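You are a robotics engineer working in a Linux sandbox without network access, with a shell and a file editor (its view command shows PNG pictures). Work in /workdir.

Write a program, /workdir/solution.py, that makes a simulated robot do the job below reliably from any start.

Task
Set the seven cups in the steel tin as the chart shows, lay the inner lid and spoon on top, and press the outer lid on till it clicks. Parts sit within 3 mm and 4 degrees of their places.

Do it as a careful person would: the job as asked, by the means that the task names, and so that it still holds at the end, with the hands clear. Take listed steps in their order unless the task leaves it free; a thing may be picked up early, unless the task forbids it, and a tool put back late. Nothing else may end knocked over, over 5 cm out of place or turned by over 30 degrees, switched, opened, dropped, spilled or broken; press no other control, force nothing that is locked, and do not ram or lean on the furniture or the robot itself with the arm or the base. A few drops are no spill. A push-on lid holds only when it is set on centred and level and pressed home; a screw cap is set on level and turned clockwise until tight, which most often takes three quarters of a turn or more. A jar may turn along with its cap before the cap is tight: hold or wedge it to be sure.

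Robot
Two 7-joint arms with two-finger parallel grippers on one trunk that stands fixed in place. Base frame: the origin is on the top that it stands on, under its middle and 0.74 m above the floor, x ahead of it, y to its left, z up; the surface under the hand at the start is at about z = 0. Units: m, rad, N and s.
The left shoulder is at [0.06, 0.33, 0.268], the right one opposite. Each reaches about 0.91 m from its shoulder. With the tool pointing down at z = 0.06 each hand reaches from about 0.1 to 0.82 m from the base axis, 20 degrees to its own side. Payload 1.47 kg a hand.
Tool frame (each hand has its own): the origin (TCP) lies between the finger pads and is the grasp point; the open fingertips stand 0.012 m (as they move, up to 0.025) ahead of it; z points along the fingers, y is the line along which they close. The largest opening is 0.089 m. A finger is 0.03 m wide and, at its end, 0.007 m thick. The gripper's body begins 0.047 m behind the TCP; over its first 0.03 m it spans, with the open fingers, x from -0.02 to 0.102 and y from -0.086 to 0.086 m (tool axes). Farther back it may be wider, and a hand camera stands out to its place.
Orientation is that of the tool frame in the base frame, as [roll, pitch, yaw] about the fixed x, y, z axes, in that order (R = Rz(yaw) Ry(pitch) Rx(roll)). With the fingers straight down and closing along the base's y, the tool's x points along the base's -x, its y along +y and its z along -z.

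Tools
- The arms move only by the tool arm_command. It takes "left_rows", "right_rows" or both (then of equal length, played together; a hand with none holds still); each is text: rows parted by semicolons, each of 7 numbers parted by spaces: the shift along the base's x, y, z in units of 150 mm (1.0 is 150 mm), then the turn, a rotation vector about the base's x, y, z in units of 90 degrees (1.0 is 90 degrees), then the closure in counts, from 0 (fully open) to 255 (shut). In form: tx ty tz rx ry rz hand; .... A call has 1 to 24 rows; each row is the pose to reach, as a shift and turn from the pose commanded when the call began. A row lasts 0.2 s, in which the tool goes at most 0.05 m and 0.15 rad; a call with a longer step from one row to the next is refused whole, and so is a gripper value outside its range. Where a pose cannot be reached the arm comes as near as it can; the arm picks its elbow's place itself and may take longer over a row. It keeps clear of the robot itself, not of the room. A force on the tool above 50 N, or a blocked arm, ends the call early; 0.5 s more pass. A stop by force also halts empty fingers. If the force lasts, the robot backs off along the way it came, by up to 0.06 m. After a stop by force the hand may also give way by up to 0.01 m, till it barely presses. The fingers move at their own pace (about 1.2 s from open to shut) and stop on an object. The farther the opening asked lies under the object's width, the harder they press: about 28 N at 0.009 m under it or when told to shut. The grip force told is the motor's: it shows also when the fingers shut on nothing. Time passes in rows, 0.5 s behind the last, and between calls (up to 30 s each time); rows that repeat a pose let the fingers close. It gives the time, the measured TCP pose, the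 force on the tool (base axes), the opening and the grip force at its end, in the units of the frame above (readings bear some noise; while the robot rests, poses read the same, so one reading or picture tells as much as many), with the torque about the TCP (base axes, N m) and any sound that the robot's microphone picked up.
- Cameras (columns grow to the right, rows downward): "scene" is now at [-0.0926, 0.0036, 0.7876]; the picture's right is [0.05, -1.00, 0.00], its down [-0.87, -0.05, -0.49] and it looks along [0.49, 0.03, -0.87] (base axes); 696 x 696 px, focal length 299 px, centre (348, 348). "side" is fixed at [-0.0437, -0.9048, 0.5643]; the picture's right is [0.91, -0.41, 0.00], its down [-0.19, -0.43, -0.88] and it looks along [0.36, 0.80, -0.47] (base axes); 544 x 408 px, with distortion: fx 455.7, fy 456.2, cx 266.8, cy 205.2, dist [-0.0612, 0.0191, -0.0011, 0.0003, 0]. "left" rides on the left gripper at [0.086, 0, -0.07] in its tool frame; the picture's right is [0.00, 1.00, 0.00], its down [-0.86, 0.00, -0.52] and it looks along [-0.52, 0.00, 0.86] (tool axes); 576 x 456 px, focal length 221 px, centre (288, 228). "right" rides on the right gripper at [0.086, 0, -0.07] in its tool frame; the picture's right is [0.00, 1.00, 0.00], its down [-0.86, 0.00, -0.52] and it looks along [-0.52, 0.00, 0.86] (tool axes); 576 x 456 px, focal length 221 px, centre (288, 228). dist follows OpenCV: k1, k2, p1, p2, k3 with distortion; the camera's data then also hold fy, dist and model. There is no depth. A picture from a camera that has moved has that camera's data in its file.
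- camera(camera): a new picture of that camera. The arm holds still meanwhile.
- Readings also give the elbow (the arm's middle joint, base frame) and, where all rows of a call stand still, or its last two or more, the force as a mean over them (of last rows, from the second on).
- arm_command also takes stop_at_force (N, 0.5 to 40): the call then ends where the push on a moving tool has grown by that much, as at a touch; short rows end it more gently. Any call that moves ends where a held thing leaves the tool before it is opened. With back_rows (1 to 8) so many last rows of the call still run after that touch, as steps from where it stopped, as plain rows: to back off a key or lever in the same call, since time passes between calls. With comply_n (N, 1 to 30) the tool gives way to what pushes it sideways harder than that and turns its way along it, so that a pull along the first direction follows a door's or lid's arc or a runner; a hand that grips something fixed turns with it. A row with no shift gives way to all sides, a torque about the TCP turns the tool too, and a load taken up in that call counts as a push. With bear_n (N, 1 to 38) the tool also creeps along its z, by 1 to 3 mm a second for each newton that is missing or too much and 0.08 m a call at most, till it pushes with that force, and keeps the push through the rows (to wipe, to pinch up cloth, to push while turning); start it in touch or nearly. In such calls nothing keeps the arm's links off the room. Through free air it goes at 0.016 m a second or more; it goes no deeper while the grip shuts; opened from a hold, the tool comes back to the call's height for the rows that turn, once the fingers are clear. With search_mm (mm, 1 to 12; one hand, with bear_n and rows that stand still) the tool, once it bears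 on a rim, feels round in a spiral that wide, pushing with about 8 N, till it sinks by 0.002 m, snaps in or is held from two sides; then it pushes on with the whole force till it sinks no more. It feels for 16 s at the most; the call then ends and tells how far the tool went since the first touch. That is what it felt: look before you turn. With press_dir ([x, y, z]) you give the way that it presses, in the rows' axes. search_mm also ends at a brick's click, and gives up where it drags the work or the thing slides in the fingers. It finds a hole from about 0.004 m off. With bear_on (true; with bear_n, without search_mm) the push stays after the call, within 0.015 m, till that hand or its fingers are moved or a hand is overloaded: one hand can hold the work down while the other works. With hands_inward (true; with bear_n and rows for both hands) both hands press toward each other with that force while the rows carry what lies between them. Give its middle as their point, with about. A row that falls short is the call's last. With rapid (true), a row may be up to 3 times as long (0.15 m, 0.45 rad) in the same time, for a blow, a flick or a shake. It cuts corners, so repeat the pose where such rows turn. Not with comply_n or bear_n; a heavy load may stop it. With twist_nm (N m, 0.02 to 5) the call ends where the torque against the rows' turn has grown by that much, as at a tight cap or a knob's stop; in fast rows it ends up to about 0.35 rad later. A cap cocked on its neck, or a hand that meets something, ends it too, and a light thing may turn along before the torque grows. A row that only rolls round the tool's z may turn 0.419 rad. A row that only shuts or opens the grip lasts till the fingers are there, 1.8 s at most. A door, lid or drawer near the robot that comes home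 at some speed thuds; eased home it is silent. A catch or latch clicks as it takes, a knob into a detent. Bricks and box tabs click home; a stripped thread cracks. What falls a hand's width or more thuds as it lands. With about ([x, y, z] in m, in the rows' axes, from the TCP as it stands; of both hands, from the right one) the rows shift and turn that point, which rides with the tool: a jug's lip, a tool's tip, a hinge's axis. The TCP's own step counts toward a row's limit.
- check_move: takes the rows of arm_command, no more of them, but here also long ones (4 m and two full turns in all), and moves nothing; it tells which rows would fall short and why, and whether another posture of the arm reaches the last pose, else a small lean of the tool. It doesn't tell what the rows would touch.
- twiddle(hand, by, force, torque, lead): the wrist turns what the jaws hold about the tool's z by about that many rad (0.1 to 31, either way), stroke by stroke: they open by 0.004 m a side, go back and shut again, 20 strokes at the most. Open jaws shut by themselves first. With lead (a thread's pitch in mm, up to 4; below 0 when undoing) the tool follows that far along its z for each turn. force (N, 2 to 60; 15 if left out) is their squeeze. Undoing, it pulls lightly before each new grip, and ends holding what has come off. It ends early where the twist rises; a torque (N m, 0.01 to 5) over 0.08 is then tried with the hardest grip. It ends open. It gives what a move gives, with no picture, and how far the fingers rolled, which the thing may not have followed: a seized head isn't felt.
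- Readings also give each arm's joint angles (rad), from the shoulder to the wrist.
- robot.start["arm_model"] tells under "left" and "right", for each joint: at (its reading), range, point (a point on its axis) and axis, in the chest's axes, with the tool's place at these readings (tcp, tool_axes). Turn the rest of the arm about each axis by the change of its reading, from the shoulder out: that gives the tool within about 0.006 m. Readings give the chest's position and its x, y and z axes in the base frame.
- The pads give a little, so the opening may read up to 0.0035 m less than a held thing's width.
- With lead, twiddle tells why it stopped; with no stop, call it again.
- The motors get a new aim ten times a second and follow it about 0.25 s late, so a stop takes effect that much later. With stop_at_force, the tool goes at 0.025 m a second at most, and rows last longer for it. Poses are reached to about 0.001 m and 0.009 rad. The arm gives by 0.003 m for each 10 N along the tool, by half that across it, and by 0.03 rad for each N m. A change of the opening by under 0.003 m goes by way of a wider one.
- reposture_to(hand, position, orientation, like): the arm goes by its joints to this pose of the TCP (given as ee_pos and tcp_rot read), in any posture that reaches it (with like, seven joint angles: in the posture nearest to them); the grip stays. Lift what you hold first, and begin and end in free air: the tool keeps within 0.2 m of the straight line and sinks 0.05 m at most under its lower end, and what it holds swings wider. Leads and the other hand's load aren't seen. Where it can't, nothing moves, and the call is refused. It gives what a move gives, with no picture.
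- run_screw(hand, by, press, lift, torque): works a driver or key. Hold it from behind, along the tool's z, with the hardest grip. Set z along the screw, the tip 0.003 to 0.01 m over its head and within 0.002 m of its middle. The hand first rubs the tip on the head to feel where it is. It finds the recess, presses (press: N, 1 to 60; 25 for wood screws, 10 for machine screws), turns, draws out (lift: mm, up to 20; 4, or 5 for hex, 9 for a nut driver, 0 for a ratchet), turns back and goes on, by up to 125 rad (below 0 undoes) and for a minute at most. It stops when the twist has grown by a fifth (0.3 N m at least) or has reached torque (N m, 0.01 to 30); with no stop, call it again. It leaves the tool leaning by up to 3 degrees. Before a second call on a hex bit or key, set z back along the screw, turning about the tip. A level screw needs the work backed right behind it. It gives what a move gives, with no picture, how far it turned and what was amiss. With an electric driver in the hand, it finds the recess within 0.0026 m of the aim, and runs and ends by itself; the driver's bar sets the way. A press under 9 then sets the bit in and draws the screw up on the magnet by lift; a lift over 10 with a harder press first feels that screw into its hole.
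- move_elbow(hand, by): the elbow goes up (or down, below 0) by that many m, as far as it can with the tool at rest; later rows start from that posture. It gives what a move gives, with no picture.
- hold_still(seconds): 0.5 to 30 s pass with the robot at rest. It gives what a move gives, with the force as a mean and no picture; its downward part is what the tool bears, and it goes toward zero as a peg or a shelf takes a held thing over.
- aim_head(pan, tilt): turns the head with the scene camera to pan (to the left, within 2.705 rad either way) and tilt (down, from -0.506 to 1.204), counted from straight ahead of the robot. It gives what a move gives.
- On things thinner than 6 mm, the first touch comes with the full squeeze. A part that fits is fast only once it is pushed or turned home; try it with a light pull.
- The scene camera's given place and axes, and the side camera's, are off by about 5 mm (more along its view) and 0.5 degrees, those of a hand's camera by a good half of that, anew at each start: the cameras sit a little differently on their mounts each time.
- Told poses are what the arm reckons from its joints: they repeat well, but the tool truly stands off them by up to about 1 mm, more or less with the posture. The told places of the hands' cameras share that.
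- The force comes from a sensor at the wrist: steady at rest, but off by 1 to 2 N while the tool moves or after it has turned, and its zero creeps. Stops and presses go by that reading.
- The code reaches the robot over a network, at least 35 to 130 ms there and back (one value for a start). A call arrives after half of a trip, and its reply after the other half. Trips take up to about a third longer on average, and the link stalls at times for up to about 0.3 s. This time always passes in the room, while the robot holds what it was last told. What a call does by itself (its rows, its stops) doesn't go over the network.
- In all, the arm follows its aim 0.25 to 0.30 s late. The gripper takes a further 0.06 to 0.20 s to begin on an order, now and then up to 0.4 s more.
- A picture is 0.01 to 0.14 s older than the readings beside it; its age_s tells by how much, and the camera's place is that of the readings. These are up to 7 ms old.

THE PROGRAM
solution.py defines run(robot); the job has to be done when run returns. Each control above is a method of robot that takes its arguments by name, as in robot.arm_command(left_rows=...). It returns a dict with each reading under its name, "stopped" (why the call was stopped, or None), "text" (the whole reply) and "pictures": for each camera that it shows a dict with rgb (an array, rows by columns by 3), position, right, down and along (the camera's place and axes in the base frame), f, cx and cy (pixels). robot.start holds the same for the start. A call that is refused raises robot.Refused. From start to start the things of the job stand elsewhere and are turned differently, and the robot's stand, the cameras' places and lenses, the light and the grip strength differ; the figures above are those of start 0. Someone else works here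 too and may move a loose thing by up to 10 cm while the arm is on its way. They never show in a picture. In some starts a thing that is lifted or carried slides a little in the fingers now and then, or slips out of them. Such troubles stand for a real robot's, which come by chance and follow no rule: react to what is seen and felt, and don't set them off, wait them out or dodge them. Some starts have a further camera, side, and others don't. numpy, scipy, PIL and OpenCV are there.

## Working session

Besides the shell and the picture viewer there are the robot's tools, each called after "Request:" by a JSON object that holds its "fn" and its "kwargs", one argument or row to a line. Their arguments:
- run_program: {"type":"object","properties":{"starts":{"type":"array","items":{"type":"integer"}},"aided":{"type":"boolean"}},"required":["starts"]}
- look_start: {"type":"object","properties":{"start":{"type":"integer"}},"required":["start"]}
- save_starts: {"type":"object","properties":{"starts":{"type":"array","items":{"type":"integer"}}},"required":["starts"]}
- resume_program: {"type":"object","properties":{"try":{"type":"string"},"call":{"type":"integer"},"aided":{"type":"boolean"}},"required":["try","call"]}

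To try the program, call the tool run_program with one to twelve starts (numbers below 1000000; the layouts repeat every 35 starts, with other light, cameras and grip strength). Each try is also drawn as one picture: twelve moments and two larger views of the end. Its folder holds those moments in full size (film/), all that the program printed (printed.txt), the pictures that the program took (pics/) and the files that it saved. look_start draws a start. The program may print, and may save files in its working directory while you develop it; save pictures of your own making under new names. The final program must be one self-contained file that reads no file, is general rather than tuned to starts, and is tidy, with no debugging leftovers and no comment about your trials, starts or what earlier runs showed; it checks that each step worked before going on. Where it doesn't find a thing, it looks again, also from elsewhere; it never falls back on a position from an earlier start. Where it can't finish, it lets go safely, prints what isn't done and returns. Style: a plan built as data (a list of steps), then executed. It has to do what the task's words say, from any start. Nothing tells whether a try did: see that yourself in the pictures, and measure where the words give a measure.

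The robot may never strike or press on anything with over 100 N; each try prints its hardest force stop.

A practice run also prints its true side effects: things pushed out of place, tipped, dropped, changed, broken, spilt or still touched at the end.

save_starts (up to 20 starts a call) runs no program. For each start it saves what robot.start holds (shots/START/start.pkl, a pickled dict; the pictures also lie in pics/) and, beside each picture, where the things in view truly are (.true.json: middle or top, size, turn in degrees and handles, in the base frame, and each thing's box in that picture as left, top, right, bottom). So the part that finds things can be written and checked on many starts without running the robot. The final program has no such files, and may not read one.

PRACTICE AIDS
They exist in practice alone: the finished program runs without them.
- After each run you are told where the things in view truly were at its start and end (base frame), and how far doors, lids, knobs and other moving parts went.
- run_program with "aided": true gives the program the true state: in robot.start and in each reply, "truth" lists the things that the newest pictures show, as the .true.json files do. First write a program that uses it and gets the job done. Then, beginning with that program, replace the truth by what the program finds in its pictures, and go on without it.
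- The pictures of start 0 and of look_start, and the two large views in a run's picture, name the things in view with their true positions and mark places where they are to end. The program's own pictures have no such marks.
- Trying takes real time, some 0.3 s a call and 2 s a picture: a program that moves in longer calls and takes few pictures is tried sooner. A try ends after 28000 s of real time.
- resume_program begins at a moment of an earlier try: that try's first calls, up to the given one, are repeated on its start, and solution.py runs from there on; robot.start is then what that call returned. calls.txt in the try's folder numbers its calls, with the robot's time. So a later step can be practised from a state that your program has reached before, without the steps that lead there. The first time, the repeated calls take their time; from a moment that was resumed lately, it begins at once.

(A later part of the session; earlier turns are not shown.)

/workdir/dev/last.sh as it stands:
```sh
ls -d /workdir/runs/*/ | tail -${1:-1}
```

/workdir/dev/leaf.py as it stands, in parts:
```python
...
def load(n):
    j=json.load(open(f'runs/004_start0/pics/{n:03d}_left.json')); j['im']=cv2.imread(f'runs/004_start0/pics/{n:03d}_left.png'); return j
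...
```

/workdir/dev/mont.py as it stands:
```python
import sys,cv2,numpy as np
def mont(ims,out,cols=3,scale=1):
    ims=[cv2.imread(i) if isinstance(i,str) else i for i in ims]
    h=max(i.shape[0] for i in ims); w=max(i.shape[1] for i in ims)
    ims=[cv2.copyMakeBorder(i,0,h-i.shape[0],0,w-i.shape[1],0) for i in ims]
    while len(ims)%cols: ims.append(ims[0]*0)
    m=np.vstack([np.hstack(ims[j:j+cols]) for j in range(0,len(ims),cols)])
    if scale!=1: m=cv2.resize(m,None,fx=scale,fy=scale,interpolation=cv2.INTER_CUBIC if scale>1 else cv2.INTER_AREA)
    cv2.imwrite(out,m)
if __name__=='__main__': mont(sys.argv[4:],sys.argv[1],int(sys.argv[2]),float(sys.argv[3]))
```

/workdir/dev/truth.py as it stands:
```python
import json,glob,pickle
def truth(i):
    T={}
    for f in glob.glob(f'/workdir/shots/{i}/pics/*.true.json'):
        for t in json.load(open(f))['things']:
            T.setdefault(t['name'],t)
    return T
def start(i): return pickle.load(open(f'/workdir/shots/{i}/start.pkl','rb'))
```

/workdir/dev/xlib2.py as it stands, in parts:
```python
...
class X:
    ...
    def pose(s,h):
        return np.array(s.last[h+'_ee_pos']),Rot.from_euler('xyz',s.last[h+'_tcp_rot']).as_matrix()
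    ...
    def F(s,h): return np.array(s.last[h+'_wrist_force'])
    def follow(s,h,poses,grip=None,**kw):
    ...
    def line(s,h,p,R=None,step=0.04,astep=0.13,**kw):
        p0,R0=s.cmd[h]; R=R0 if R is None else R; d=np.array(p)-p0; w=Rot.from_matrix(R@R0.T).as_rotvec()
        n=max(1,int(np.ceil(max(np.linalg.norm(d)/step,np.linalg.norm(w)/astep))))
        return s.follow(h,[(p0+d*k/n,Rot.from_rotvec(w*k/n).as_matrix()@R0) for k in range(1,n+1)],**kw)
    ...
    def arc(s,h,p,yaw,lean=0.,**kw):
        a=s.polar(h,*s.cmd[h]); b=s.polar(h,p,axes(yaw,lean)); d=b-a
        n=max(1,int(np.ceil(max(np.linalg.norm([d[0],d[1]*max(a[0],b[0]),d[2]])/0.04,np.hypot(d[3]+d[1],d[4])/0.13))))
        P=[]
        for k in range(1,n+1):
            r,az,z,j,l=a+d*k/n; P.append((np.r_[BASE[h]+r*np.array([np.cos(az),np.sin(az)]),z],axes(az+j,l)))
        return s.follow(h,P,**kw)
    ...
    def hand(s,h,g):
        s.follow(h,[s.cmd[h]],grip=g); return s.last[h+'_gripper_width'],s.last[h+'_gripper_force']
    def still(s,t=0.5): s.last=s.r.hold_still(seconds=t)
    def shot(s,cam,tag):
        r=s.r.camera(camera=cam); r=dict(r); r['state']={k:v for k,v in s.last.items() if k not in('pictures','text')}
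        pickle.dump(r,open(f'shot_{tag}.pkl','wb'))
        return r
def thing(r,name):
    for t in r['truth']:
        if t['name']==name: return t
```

Request:
{"fn": "run_program", "kwargs": {
  "starts": [0],
  "aided": true
}}

```text
start 0: the program ran to its end; ended at 203 s after 188 calls; force stops 0; side effects: none; picture: runs/007_start0/film.png
truly, at the start (base frame, m): steel spice tin middle [0.206, -0.064, 0.032], turned -94.0 degrees; turmeric cup middle [0.383, -0.373, 0.018], turned 72.0 degrees; chili cup middle [0.27, -0.463, 0.018], turned 83.0 degrees; coriander cup middle [0.387, -0.115, 0.018], turned -74.0 degrees; mustard seed cup middle [0.395, -0.282, 0.018], turned -111.0 degrees; cardamom cup middle [0.252, -0.282, 0.018], turned -81.0 degrees; cumin cup middle [0.391, -0.485, 0.018], turned 17.0 degrees; salt cup middle [0.126, -0.221, 0.018], turned -51.0 degrees; inner lid middle [0.405, 0.454, 0.01], turned -62.0 degrees; brass spoon middle [0.403, 0.152, 0.007], turned -80.0 degrees; outer lid middle [0.233, 0.213, 0.018], turned -88.0 degrees; spice chart middle [0.596, -0.324, 0.133], turned -85.0 degrees; leaflet middle [0.609, 0.055, 0.133], turned -90.0 degrees
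truly, at the end (base frame, m): steel spice tin middle [0.206, -0.064, 0.032], turned -94.0 degrees; turmeric cup middle [0.206, -0.064, 0.022], turned 118.0 degrees; chili cup middle [0.266, -0.064, 0.022], turned 83.0 degrees; coriander cup middle [0.24, -0.114, 0.022], turned -45.0 degrees; mustard seed cup middle [0.184, -0.121, 0.022], turned -38.0 degrees; cardamom cup middle [0.37, -0.332, 0.018], turned -91.0 degrees; cumin cup middle [0.177, -0.012, 0.022], turned 137.0 degrees; salt cup middle [0.237, -0.012, 0.022], turned 11.0 degrees; inner lid middle [0.405, 0.454, 0.01], turned -62.0 degrees; brass spoon middle [0.403, 0.152, 0.007], turned -80.0 degrees; outer lid middle [0.233, 0.213, 0.018], turned -88.0 degrees; steelware carton middle [0.63, 0.445, 0.08], turned -88.0 degrees; spice chart middle [0.596, -0.324, 0.133], turned -85.0 degrees
] [ 0.339 -0.82   0.951  2.786  0.747  1.056  0.675]
   truth cardamom cup [0.252, -0.282, 0.018] -81.0 0 [0.0, 0.036]
  down [ 0.1464 -0.0637  0.0475] [0.  0.1 0.2] None
   truth cardamom cup [0.252, -0.282, 0.018] -81.0 0 [0.0, 0.036]
   0.0632 []
   truth cardamom cup [0.252, -0.282, 0.018] -81.0 0 [0.0, 0.036]
cumin err [ 0.2 -0.2 -0.3  0.6 -2.   0. ] (0.0568, 28.0) [ 0.2 -0.3  0.4]
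  lifted [ 0.  -0.3 -1. ] 0.0568
  hover [-1.1  0.3  0.   0.1  1.9 -5.4] [ 0.452 -0.391  0.782  2.642  0.379  0.822 -1.161]
   truth cumin cup [0.176, -0.012, 0.094] 137.0 0 [0.076, 0.112]
  down [ 0.1761 -0.0121  0.0539] [-0.5  0.   1.1] stopped in row 12 (right hand): the force on the tool changed by as much as was asked; the commanded pose now lies on the row's line, as far along as the tool got
   truth cumin cup [0.177, -0.012, 0.022] 137.0 0 [0.004, 0.04]
   0.0628 []
   truth cumin cup [0.177, -0.012, 0.022] 137.0 0 [0.004, 0.04]
repo [ 0.3218 -0.7238  0.      2.8517  0.      1.0137  0.3218] [ 0.321 -0.724  0.     2.852  0.     1.016  0.318] [-0.4 -0.5  0.2 -0.4  2.   2. ]
lean [ 0.524 -0.51   0.058  2.791  0.183  1.342  0.227] [-0.  -0.7  0.5  3.3 -0.2  2.3]
[ 0.597 -0.365  0.113  3.051  0.312  0.937  0.192] [ 0.4 -0.9  0.5  4.5  2.2  2.3]
(0.056, 26.9)
   truth salt cup [0.125, -0.221, 0.038] -51.0 0 [0.02, 0.056]
   truth salt cup [0.309, -0.3, 0.018] -51.0 0 [0.0, 0.036]
repo [ 0.1199 -0.7164  0.      2.8781  0.      0.9799  0.1199] [ 0.126 -0.719 -0.005  2.88   0.     0.979  0.124] [-0.4  0.8  0.2  3.6 -2.  -3. ]
salt err [-0.2  0.7 -0.   3.6 -0.  -2. ] (0.0568, 26.4) [-0.3 -0.6  0.1]
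  lifted [-0.2 -0.9 -1.4] 0.0568
  hover [-0.7  0.6 -0.4  0.8  1.4 -0.2] [ 0.677 -0.211  0.391  2.573  0.117  0.768 -0.072]
   truth salt cup [0.236, -0.012, 0.093] 10.0 0 [0.075, 0.112]
  down [ 0.2353 -0.0118  0.0613] [-0.3 -0.2  0.6] stopped in row 11 (right hand): the force on the tool changed by as much as was asked; the commanded pose now lies on the row's line, as far along as the tool got
   truth salt cup [0.237, -0.012, 0.029] 9.0 0 [0.011, 0.048]
   0.0628 []
   truth salt cup [0.237, -0.012, 0.022] 11.0 0 [0.004, 0.04]
[('steel spice tin', [0.206, -0.064, 0.032], 0), ('turmeric cup', [0.206, -0.064, 0.022], 0), ('chili cup', [0.266, -0.064, 0.022], 0), ('coriander cup', [0.24, -0.114, 0.022], 0), ('mustard seed cup', [0.184, -0.121, 0.022], 0), ('cardamom cup', [0.37, -0.332, 0.018], 0), ('cumin cup', [0.177, -0.012, 0.022], 0), ('salt cup', [0.237, -0.012, 0.022], 0)]
```

```bash
cd $(/workdir/dev/last.sh); head -46 printed.txt | cut -c1-140; cat > /workdir/dev/shots.py <<'E'
import sys,pickle,cv2; sys.path.insert(0,'/workdir/dev')
from mont import mont
ims=[]
for t in sys.argv[3:]:
    r=pickle.load(open(f'shot_{t}.pkl','rb')); im=list(r['pictures'].values())[0]['rgb'][...,::-1].copy(); cv2.putText(im,t,(5,20),0,.6,(0,255,255),2); ims.append(im)
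mont(ims,'/workdir/view/a.png',int(sys.argv[1]),float(sys.argv[2]))
E
python3 /workdir/dev/shots.py 4 0.87 chil_b chil_c chil_d chil_f cori_d cori_f must_d must_f salt_d salt_e lean0 lean2
```

```text
repo [-0.2292 -0.5887  0.      2.3645  0.      1.3659 -0.7292] [-0.194 -0.59  -0.028  2.365 -0.016  1.363 -0.712] [ 0.  -0.1 -0.2  0.6 -2.  
repo [-0.4182 -0.6348  0.      2.3941  0.      1.3823 -0.4182] [-0.382 -0.635 -0.028  2.396 -0.017  1.381 -0.403] [-0.2  0.5 -0.4 -0.6  0.  
turmeric err [-0.5  0.   0.2  3.6  4.  -0. ] (0.0568, 27.6) [2.8 1.7 2.7]
  lifted [2.9 1.6 1.9] 0.0568
  hover [-0.3 -0.5  0.1 -4.   3.1 -1. ] [ 0.372 -0.538  0.723  2.745  0.459  0.874 -0.087]
   truth turmeric cup [0.206, -0.064, 0.093] 118.0 0 [0.075, 0.111]
  down [ 0.2065 -0.0642  0.0541] [-0.2  0.   0.3] stopped in row 12 (right hand): the force on the tool changed by as much as was asked; the
   truth turmeric cup [0.207, -0.064, 0.022] 118.0 0 [0.004, 0.04]
   0.0628 []
   truth turmeric cup [0.206, -0.064, 0.022] 118.0 0 [0.004, 0.04]
chili err [-0.3  0.2 -0.4 -3.6  3.   2. ] (0.0564, 27.1) [0.1 0.3 0.3]
  lifted [ 0.2  0.1 -0.6] 0.0564
  hover [-0.8  1.   0.3 -5.6  2.   2. ] [ 0.115 -0.408  0.815  2.642  0.398  0.833  0.609]
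   truth chili cup [0.265, -0.063, 0.094] 83.0 0 [0.076, 0.112]
  down [ 0.265  -0.0636  0.0533] [-0.7  0.   1.1] stopped in row 12 (right hand): the force on the tool changed by as much as was asked; the
   truth chili cup [0.266, -0.064, 0.022] 83.0 0 [0.004, 0.04]
   0.0636 []
   truth chili cup [0.266, -0.064, 0.022] 82.0 0 [0.004, 0.04]
coriander err [-0.6 -0.1 -0.5  2.   6.6 -4. ] (0.0568, 26.5) [-1.2 -0.3 -0.3]
  lifted [-1.  -0.4 -1.4] 0.0568
  hover [-0.1 -0.7 -0.2 -1.7  0.9 -0.4] [ 0.464 -0.579  0.45   2.838  0.318  0.862 -1.457]
   truth coriander cup [0.236, -0.115, 0.094] -44.0 0 [0.075, 0.112]
  down [ 0.2355 -0.116   0.0612] [-0.2 -0.7  0.6] stopped in row 10 (right hand): the force on the tool changed by as much as was asked; the
   truth coriander cup [0.236, -0.115, 0.03] -44.0 0 [0.012, 0.048]
   0.0628 []
   truth coriander cup [0.236, -0.115, 0.022] -44.0 0 [0.004, 0.04]
mustard seed err [0.4 0.5 0.2 5.6 0.  2. ] (0.0568, 27.0) [1.1 0.8 1.6]
  lifted [1.3 0.8 0.6] 0.0568
  hover [ 0.  -0.2 -0.2 -2.5  5.6  2.8] [ 0.489 -0.817  0.641  2.915  0.545  1.012 -0.403]
   truth mustard seed cup [0.176, -0.116, 0.093] -51.0 0 [0.075, 0.111]
  down [ 0.1769 -0.1147  0.0614] [-0.2 -0.4  0.6] stopped in row 11 (right hand): the force on the tool changed by as much as was asked; the
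   truth mustard seed cup [0.177, -0.115, 0.029] -51.0 0 [0.011, 0.048]
   0.0628 []
   truth mustard seed cup [0.177, -0.116, 0.022] -52.0 0 [0.004, 0.04]
SHORT/STOP right 0.02152347555577397 None ["right hand out of reach, approached as far as the arm can: row 1 (row 1: the arm would meet the 
cardamom err [0. 0. 0. 0. 0. 0.] (0.0, 22.8) [0.3 0.2 0.3]
  lifted [0.2 0.4 0.3] 0.0
  hover [-0.6  0.9 -0.5 -3.6 -3.  -0. ] [ 0.339 -0.82   0.951  2.786  0.747  1.056  0.675]
   truth cardamom cup [0.252, -0.282, 0.018] -81.0 0 [0.0, 0.036]
  down [ 0.1464 -0.0637  0.0475] [0.  0.1 0.2] None
   truth cardamom cup [0.252, -0.282, 0.018] -81.0 0 [0.0, 0.036]
   0.0632 []
   truth cardamom cup [0.252, -0.282, 0.018] -81.0 0 [0.0, 0.036]
cumin err [ 0.2 -0.2 -0.3  0.6 -2.   0. ] (0.0568, 28.0) [ 0.2 -0.3  0.4]
  lifted [ 0.  -0.3 -1. ] 0.0568
  hover [-1.1  0.3  0.   0.1  1.9 -5.4] [ 0.452 -0.391  0.782  2.642  0.379  0.822 -1.161]
```

View /workdir/view/a.png

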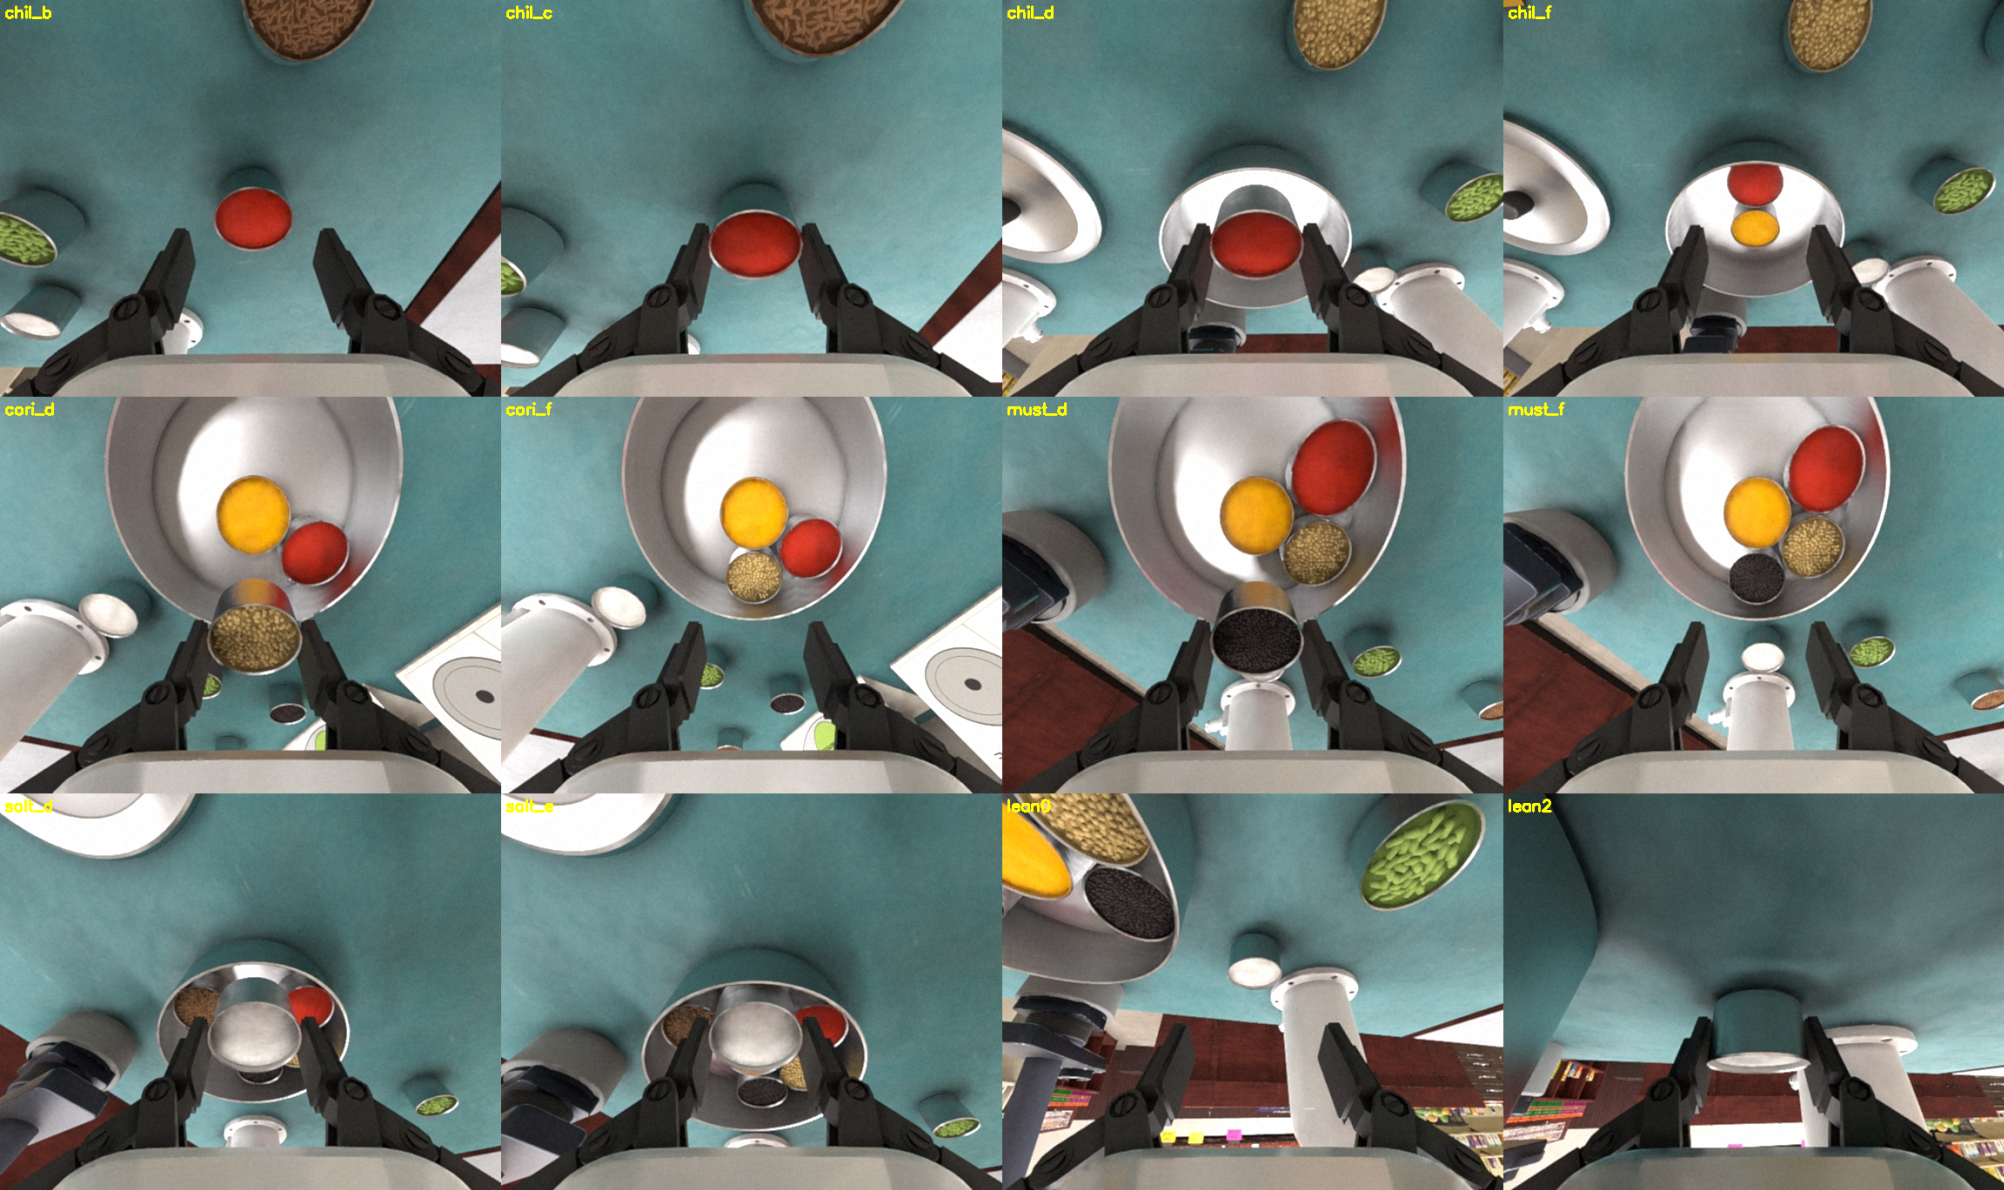

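```bash
cd /workdir; tail -2 runs/007_start0/calls.txt; cat > dev/e5.py <<'E'
def cnt(w): return int(np.clip(round(255*(1-w/0.0888)),0,255))
def tr(x,name):
    t=thing(x.r.camera(camera='scene'),name); print('   truth',name,t and (t['centre'],t['yaw'],t['tilt'],t['foot_top_z'])); return t and np.array(t['centre'])
def extra(x): return [l for l in x.last['text'].split('\n') if not l.startswith(('left_','right_','chest','head','time'))]
def run(robot):
    x=X(robot); tin=np.array([.206,-.064]); h='left'
    p=np.array([.405,.454]); x.grip[h]=cnt(.05)
    x.arc(h,[*p,.16],0); x.shot(h,'in_a'); x.arc(h,[*p,.09],0); x.shot(h,'in_b'); x.line(h,[*p,.045]); x.hand(h,cnt(.036))
    x.line(h,[*p,.02],step=.002,stop_at_force=3); print('inner surface',x.pose(h)[0][2]-.0246); x.line(h,[*p,.0323]); print(x.hand(h,255)); x.shot(h,'in_c')
    x.line(h,[*p,.115],step=.02); x.still(); print(x.F(h)); x.shot(h,'in_d'); x.arc(h,[*tin,.115],-0.5); x.shot(h,'in_e'); tr(x,'inner lid')
    x.line(h,[*tin,.10]); x.line(h,[*tin,.06],step=.003,stop_at_force=3); print(x.pose(h)[0],extra(x)); tr(x,'inner lid'); x.shot(h,'in_f'); x.hand(h,cnt(.04)); x.line(h,[*tin,.15]); x.shot(h,'in_g'); tr(x,'inner lid')
    a=np.radians(-80); u=np.array([np.cos(a),np.sin(a)]); b=np.array([.403,.152])-.0225*u
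    x.grip[h]=cnt(.045); x.arc(h,[*b,.15],a); x.shot(h,'sp_a'); x.line(h,[*b,.07]); x.shot(h,'sp_b'); x.line(h,[*b,.028],step=.01); print(x.hand(h,255)); x.shot(h,'sp_c')
    x.line(h,[*b,.115],step=.02); x.shot(h,'sp_d'); tr(x,'brass spoon')
    s=tin+[-.0495,.0225]; x.arc(h,[*s,.115],-np.pi/2); x.shot(h,'sp_e'); x.line(h,[*s,.085]); x.shot(h,'sp_f'); x.line(h,[*s,.06],step=.002,stop_at_force=2); print(x.pose(h)[0],extra(x)); tr(x,'brass spoon')
    x.hand(h,cnt(.036)); x.line(h,[*s,.14]); x.shot(h,'sp_g'); tr(x,'brass spoon'); x.line(h,[*(s+[0.02,0.03]),.11]); x.shot(h,'sp_h')
    p=np.array([.233,.213]); x.grip[h]=cnt(.05)
    x.arc(h,[.3,.1,.16],-.5); x.arc('left',[.35,.45,.25],0); h='right'; x.grip[h]=cnt(.05)
    x.arc(h,[*p,.16],0.8); x.shot(h,'out_a'); x.line(h,[*p,.10]); x.shot(h,'out_b'); x.line(h,[*p,.06]); x.hand(h,cnt(.04))
    x.line(h,[*p,.03],step=.002,stop_at_force=3); print('outer surface',x.pose(h)[0][2]-.0244); x.line(h,x.cmd[h][0]+[0,0,.003]); print(x.pose(h)[0],x.hand(h,255)); x.shot(h,'out_c')
    x.line(h,[*p,.13],step=.02); x.still(); print(x.F(h)); x.shot(h,'out_d'); x.arc(h,[*tin,.13],0.8); x.shot(h,'out_e'); tr(x,'outer lid')
    x.line(h,[*tin,.09],step=.002,stop_at_force=3); print(x.pose(h)[0],extra(x)); tr(x,'outer lid'); x.shot(h,'out_f')
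    for f in (8,15,22,30,38):
        x.follow(h,[x.cmd[h]]*6,bear_n=f); print(f,x.pose(h)[0],x.F(h),extra(x),{k:v for k,v in x.last.items() if 'sound' in k or 'hear' in k}); tr(x,'outer lid')
    x.hand(h,cnt(.045)); x.line(h,[*tin,.18]); x.shot(h,'out_g'); tr(x,'outer lid'); x.shot('side','side')
E
cat dev/xlib2.py dev/e5.py > solution.py
```

```text
187 202.9 s arm_command
188 203.0 s camera
```

Request:
{"fn": "resume_program", "kwargs": {
  "try": "runs/007_start0",
  "call": 188,
  "aided": true
}}

```text
start 0: the program ran to its end; ended at 292 s after 83 calls; force stops 0; side effects: none; picture: runs/008_start0/film.png
truly, at the start (base frame, m): steel spice tin middle [0.206, -0.064, 0.032], turned -94.0 degrees; turmeric cup middle [0.383, -0.373, 0.018], turned 72.0 degrees; chili cup middle [0.27, -0.463, 0.018], turned 83.0 degrees; coriander cup middle [0.387, -0.115, 0.018], turned -74.0 degrees; mustard seed cup middle [0.395, -0.282, 0.018], turned -111.0 degrees; cardamom cup middle [0.252, -0.282, 0.018], turned -81.0 degrees; cumin cup middle [0.391, -0.485, 0.018], turned 17.0 degrees; salt cup middle [0.126, -0.221, 0.018], turned -51.0 degrees; inner lid middle [0.405, 0.454, 0.01], turned -62.0 degrees; brass spoon middle [0.403, 0.152, 0.007], turned -80.0 degrees; outer lid middle [0.233, 0.213, 0.018], turned -88.0 degrees; spice chart middle [0.596, -0.324, 0.133], turned -85.0 degrees; leaflet middle [0.609, 0.055, 0.133], turned -90.0 degrees
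truly, at the end (base frame, m): steel spice tin middle [0.206, -0.064, 0.032], turned -94.0 degrees; cardamom cup middle [0.37, -0.332, 0.018], turned -91.0 degrees; inner lid middle [0.207, -0.065, 0.05], turned -91.0 degrees; brass spoon middle [0.158, -0.063, 0.05], turned -90.0 degrees; outer lid middle [0.206, -0.064, 0.071], turned -87.0 degrees; steelware carton middle [0.63, 0.445, 0.08], turned -88.0 degrees; leaflet middle [0.609, 0.055, 0.133], turned -90.0 degrees
-0.065, 0.093], -90.0, 0, [0.083, 0.103])
[ 0.2061 -0.0648  0.0718] ["left joints allow a turn about the tool's z of: [4.538, -2.269]", "stopped in row 12 (left hand): the force on the tool changed by as much as was asked; the commanded pose now lies on the row's line, as far along as the tool got"]
   truth inner lid ([0.206, -0.065, 0.05], -91.0, 0, [0.04, 0.059])
   truth inner lid ([0.206, -0.065, 0.05], -91.0, 0, [0.04, 0.059])
(0.0268, 27.6)
   truth brass spoon ([0.403, 0.152, 0.094], -80.0, 0, [0.087, 0.101])
[ 0.1572 -0.0408  0.0709] ["left joints allow a turn about the tool's z of: [2.793, -3.316]", "stopped in row 9 (left hand): the force on the tool changed by as much as was asked; the commanded pose now lies on the row's line, as far along as the tool got"]
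   truth brass spoon ([0.157, -0.063, 0.05], -90.0, 0, [0.043, 0.056])
   truth brass spoon ([0.157, -0.063, 0.05], -90.0, 0, [0.043, 0.056])
outer surface 0.012099999999999996
[0.2323 0.2123 0.0394] (0.0296, 27.8)
[ 0.1  0.  -1.4]
   truth outer lid ([0.206, -0.065, 0.108], -88.0, 0, [0.09, 0.125])
[ 0.206  -0.0637  0.094 ] ["right joints allow a turn about the tool's z of: [3.665, -4.189]", "stopped in row 21 (right hand): the force on the tool changed by as much as was asked; the commanded pose now lies on the row's line, as far along as the tool got"]
   truth outer lid ([0.206, -0.064, 0.072], -88.0, 0, [0.054, 0.09])
8 [ 0.2061 -0.0636  0.0939] [-2.5 -0.8  6.8] ["right joints allow a turn about the tool's z of: [3.491, -4.189]"] {}
   truth outer lid ([0.206, -0.064, 0.072], -88.0, 0, [0.054, 0.089])
15 [ 0.2061 -0.0634  0.0938] [-4.6 -4.4 14.8] ["right joints allow a turn about the tool's z of: [3.491, -4.189]"] {}
   truth outer lid ([0.206, -0.063, 0.072], -87.0, 0, [0.054, 0.089])
22 [ 0.2061 -0.0632  0.0923] [-5.8 -6.8 20.1] ["right joints allow a turn about the tool's z of: [3.491, -4.189]", 'heard: snap'] {'heard': 'snap'}
   truth outer lid ([0.206, -0.064, 0.071], -87.0, 0, [0.053, 0.088])
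30 [ 0.2066 -0.0626  0.0906] [-5.3 -8.1 26.6] ["right joints allow a turn about the tool's z of: [3.491, -4.189]"] {}
   truth outer lid ([0.206, -0.063, 0.071], -87.0, 0, [0.053, 0.088])
38 [ 0.2068 -0.0624  0.0905] [ -7.5 -12.3  37. ] ["right joints allow a turn about the tool's z of: [3.491, -3.491]"] {}
   truth outer lid ([0.207, -0.063, 0.071], -87.0, 0, [0.053, 0.088])
SHORT/STOP right 0.015350895739337159 None []
   truth outer lid ([0.206, -0.064, 0.071], -87.0, 0, [0.053, 0.088])
```

```bash
cd $(/workdir/dev/last.sh); head -6 printed.txt | cut -c1-140; python3 /workdir/dev/shots.py 4 0.87 in_b in_d in_e in_g sp_b sp_d sp_f sp_h out_b out_e out_f out_g
```

```text
inner surface 0.0028000000000000004
(0.0212, 27.8)
[ 0.   0.1 -1.6]
   truth inner lid ([0.206, -0.065, 0.093], -90.0, 0, [0.083, 0.103])
[ 0.2061 -0.0648  0.0718] ["left joints allow a turn about the tool's z of: [4.538, -2.269]", "stopped in row 12 (left hand): the force on t
   truth inner lid ([0.206, -0.065, 0.05], -91.0, 0, [0.04, 0.059])
```

View /workdir/view/a.png

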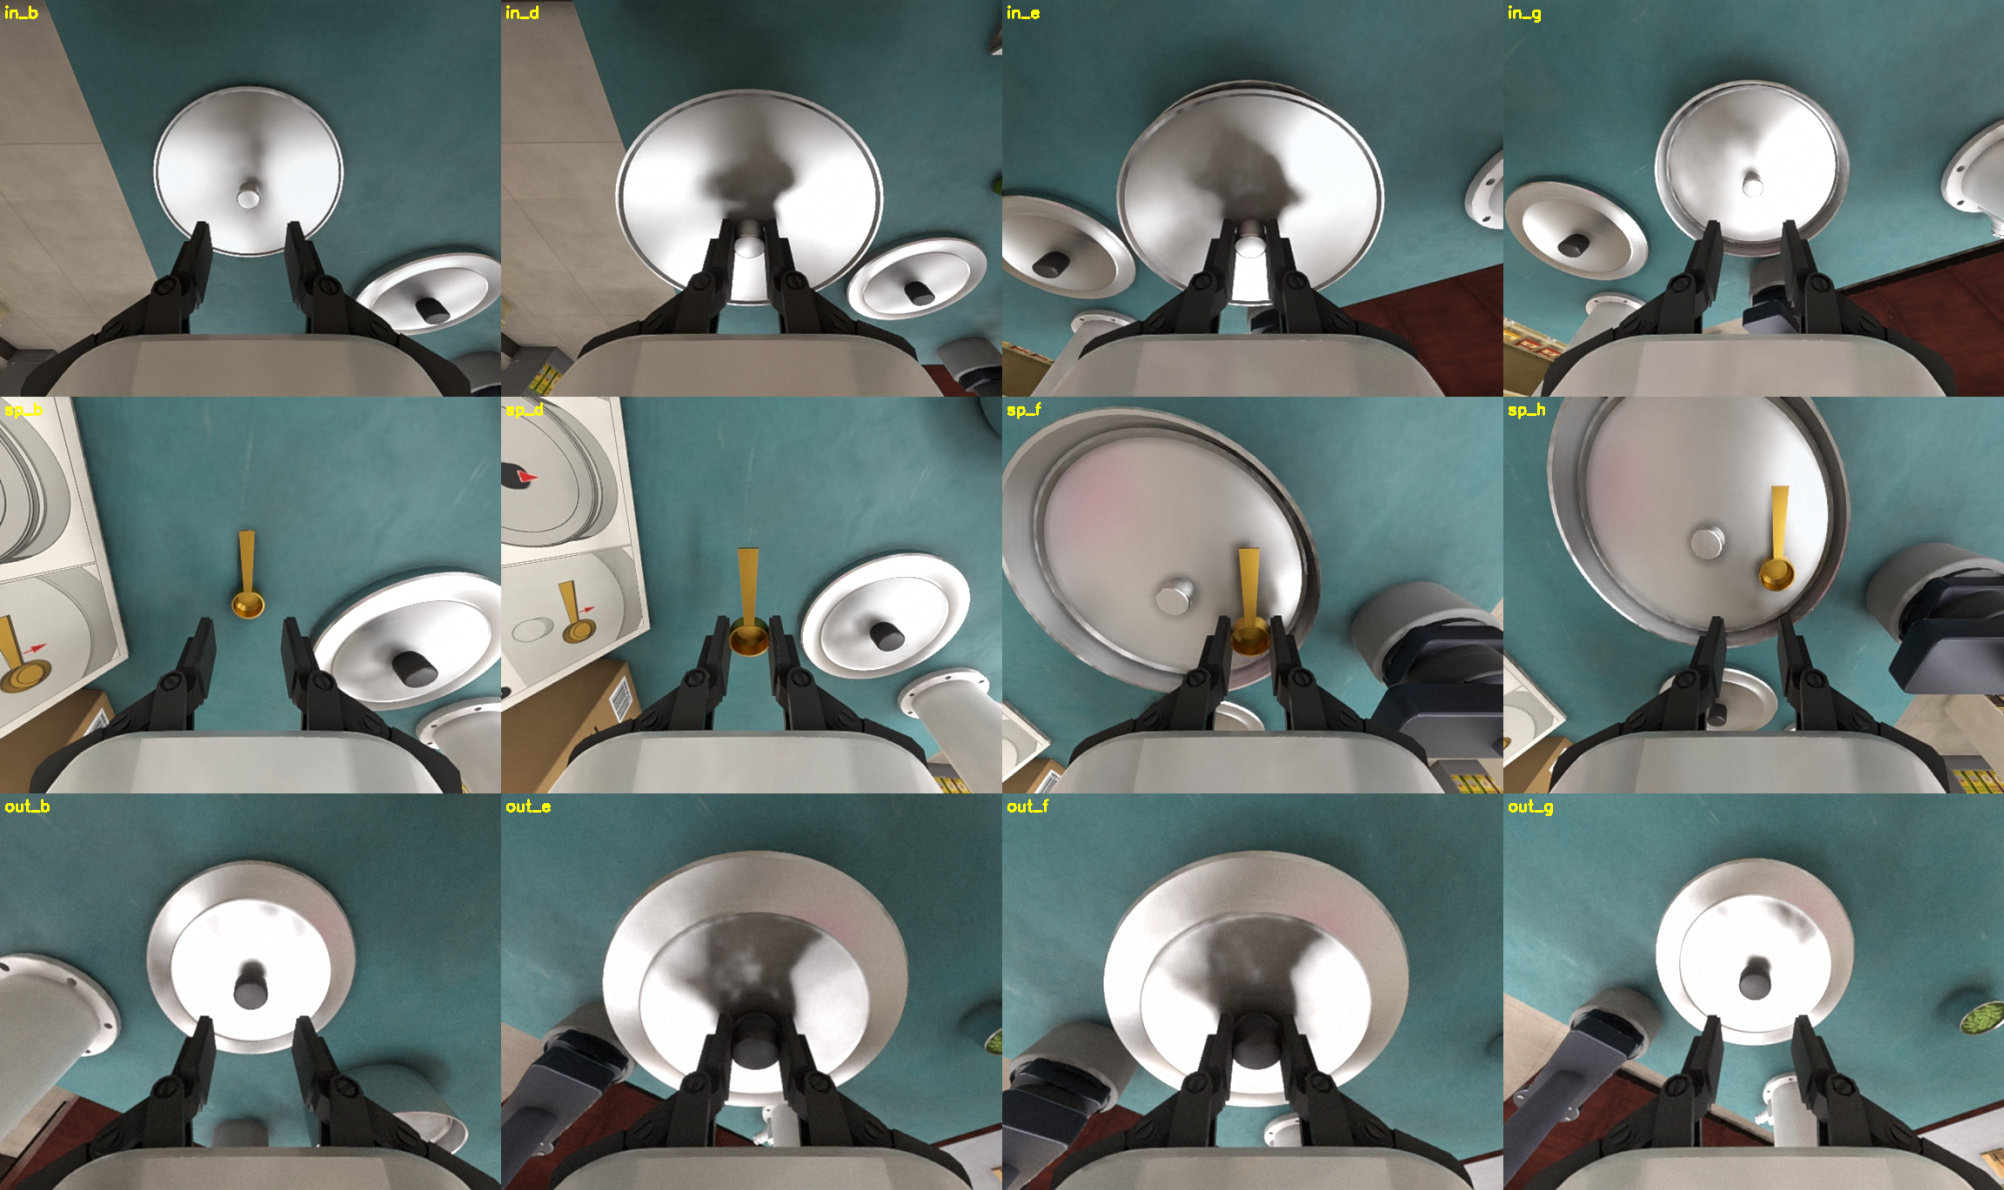

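```bash
cd /workdir; cat > dev/col.py <<'E'
import numpy as np,cv2,json
from truth import *
np.set_printoptions(precision=2,suppress=True,linewidth=150)
def proj(c,P):
    P=np.array(P)-c['position']; z=P@c['along']; return np.stack([c['cx']-.5+c['f']*(P@c['right'])/z,c['cy']-.5+c['f']*(P@c['down'])/z],-1)
D={}; M=[]
for i in range(35):
    s=start(i)
    for cam in ('scene','left','right'):
        c=s['pictures'][cam]; im=c['rgb'].astype(float); h,w=im.shape[:2]
        f=im[...,0]/(im[...,1:].mean(-1)+1); m=(f<.75)&(im[...,1]>50)&(im[...,2]>.8*im[...,1])
        mat=np.median(im[m],0); M.append([*mat,*np.percentile(f[m],[5,95])])
        for t in json.load(open(f'../shots/{i}/pics/000_{cam}.true.json'))['things']:
            if 'cup' in t['name'] and 'box' in t:
                a=np.arange(40)*2.4; r=.018*np.sqrt(np.arange(40)/40)
                uv=proj(c,np.c_[t['centre'][0]+r*np.cos(a),t['centre'][1]+r*np.sin(a),a*0+.034]).round().astype(int)
                if uv.min()<3 or uv[:,0].max()>w-4 or uv[:,1].max()>h-4: continue
                col=im[uv[:,1],uv[:,0]].mean(0); l=np.log((col+10)/(mat+10))
                D.setdefault(t['name'],[]).append([l.mean(),l[0]-l[1],l[1]-l[2],*col])
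M=np.array(M); print(np.percentile(M,[0,50,100],axis=0)); print(np.percentile(np.c_[M[:,0]/M[:,1],M[:,2]/M[:,1]],[0,50,100],axis=0))
for n,v in D.items(): print(n,len(v)); print(np.percentile(v,[3,50,97],axis=0).T.round(2).tolist())
E
cd dev; python3 col.py
```

```text
[[ 46.    69.    69.     0.53   0.62]
 [ 69.   103.   104.     0.62   0.72]
 [ 96.   148.   153.     0.69   0.75]]
[[0.61 0.9 ]
 [0.67 1.  ]
 [0.7  1.11]]
turmeric cup 67
[[-0.29, -0.03, 0.09], [0.64, 0.71, 0.76], [1.12, 1.75, 1.92], [146.48, 205.12, 254.01], [95.43, 139.8, 189.59], [8.09, 17.82, 33.65]]
coriander cup 55
[[-0.07, 0.23, 0.39], [0.48, 0.55, 0.58], [0.27, 0.44, 0.47], [96.88, 147.57, 199.2], [78.3, 120.08, 169.72], [48.14, 75.08, 119.91]]
mustard seed cup 61
[[-0.92, -0.74, -0.63], [0.41, 0.49, 0.53], [0.02, 0.03, 0.05], [26.8, 40.88, 57.84], [21.12, 34.92, 49.78], [19.62, 33.05, 49.47]]
cardamom cup 62
[[-0.23, 0.03, 0.14], [0.21, 0.23, 0.28], [0.48, 0.63, 0.67], [67.91, 100.65, 140.09], [78.78, 115.44, 164.49], [38.91, 56.79, 91.8]]
cumin cup 77
[[-0.37, -0.21, -0.09], [0.62, 0.68, 0.71], [0.26, 0.34, 0.37], [69.75, 99.02, 135.38], [50.06, 69.53, 97.04], [34.98, 47.28, 66.15]]
salt cup 58
[[0.55, 0.8, 0.88], [0.37, 0.4, 0.42], [0.02, 0.04, 0.06], [135.16, 211.98, 254.13], [129.23, 205.36, 253.14], [123.93, 194.88, 250.23]]
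chili cup 59
[[-0.5, -0.35, 0.03], [0.96, 1.55, 1.6], [0.11, 0.32, 0.36], [112.58, 151.78, 208.86], [29.43, 41.15, 78.66], [18.72, 27.08, 66.36]]
```

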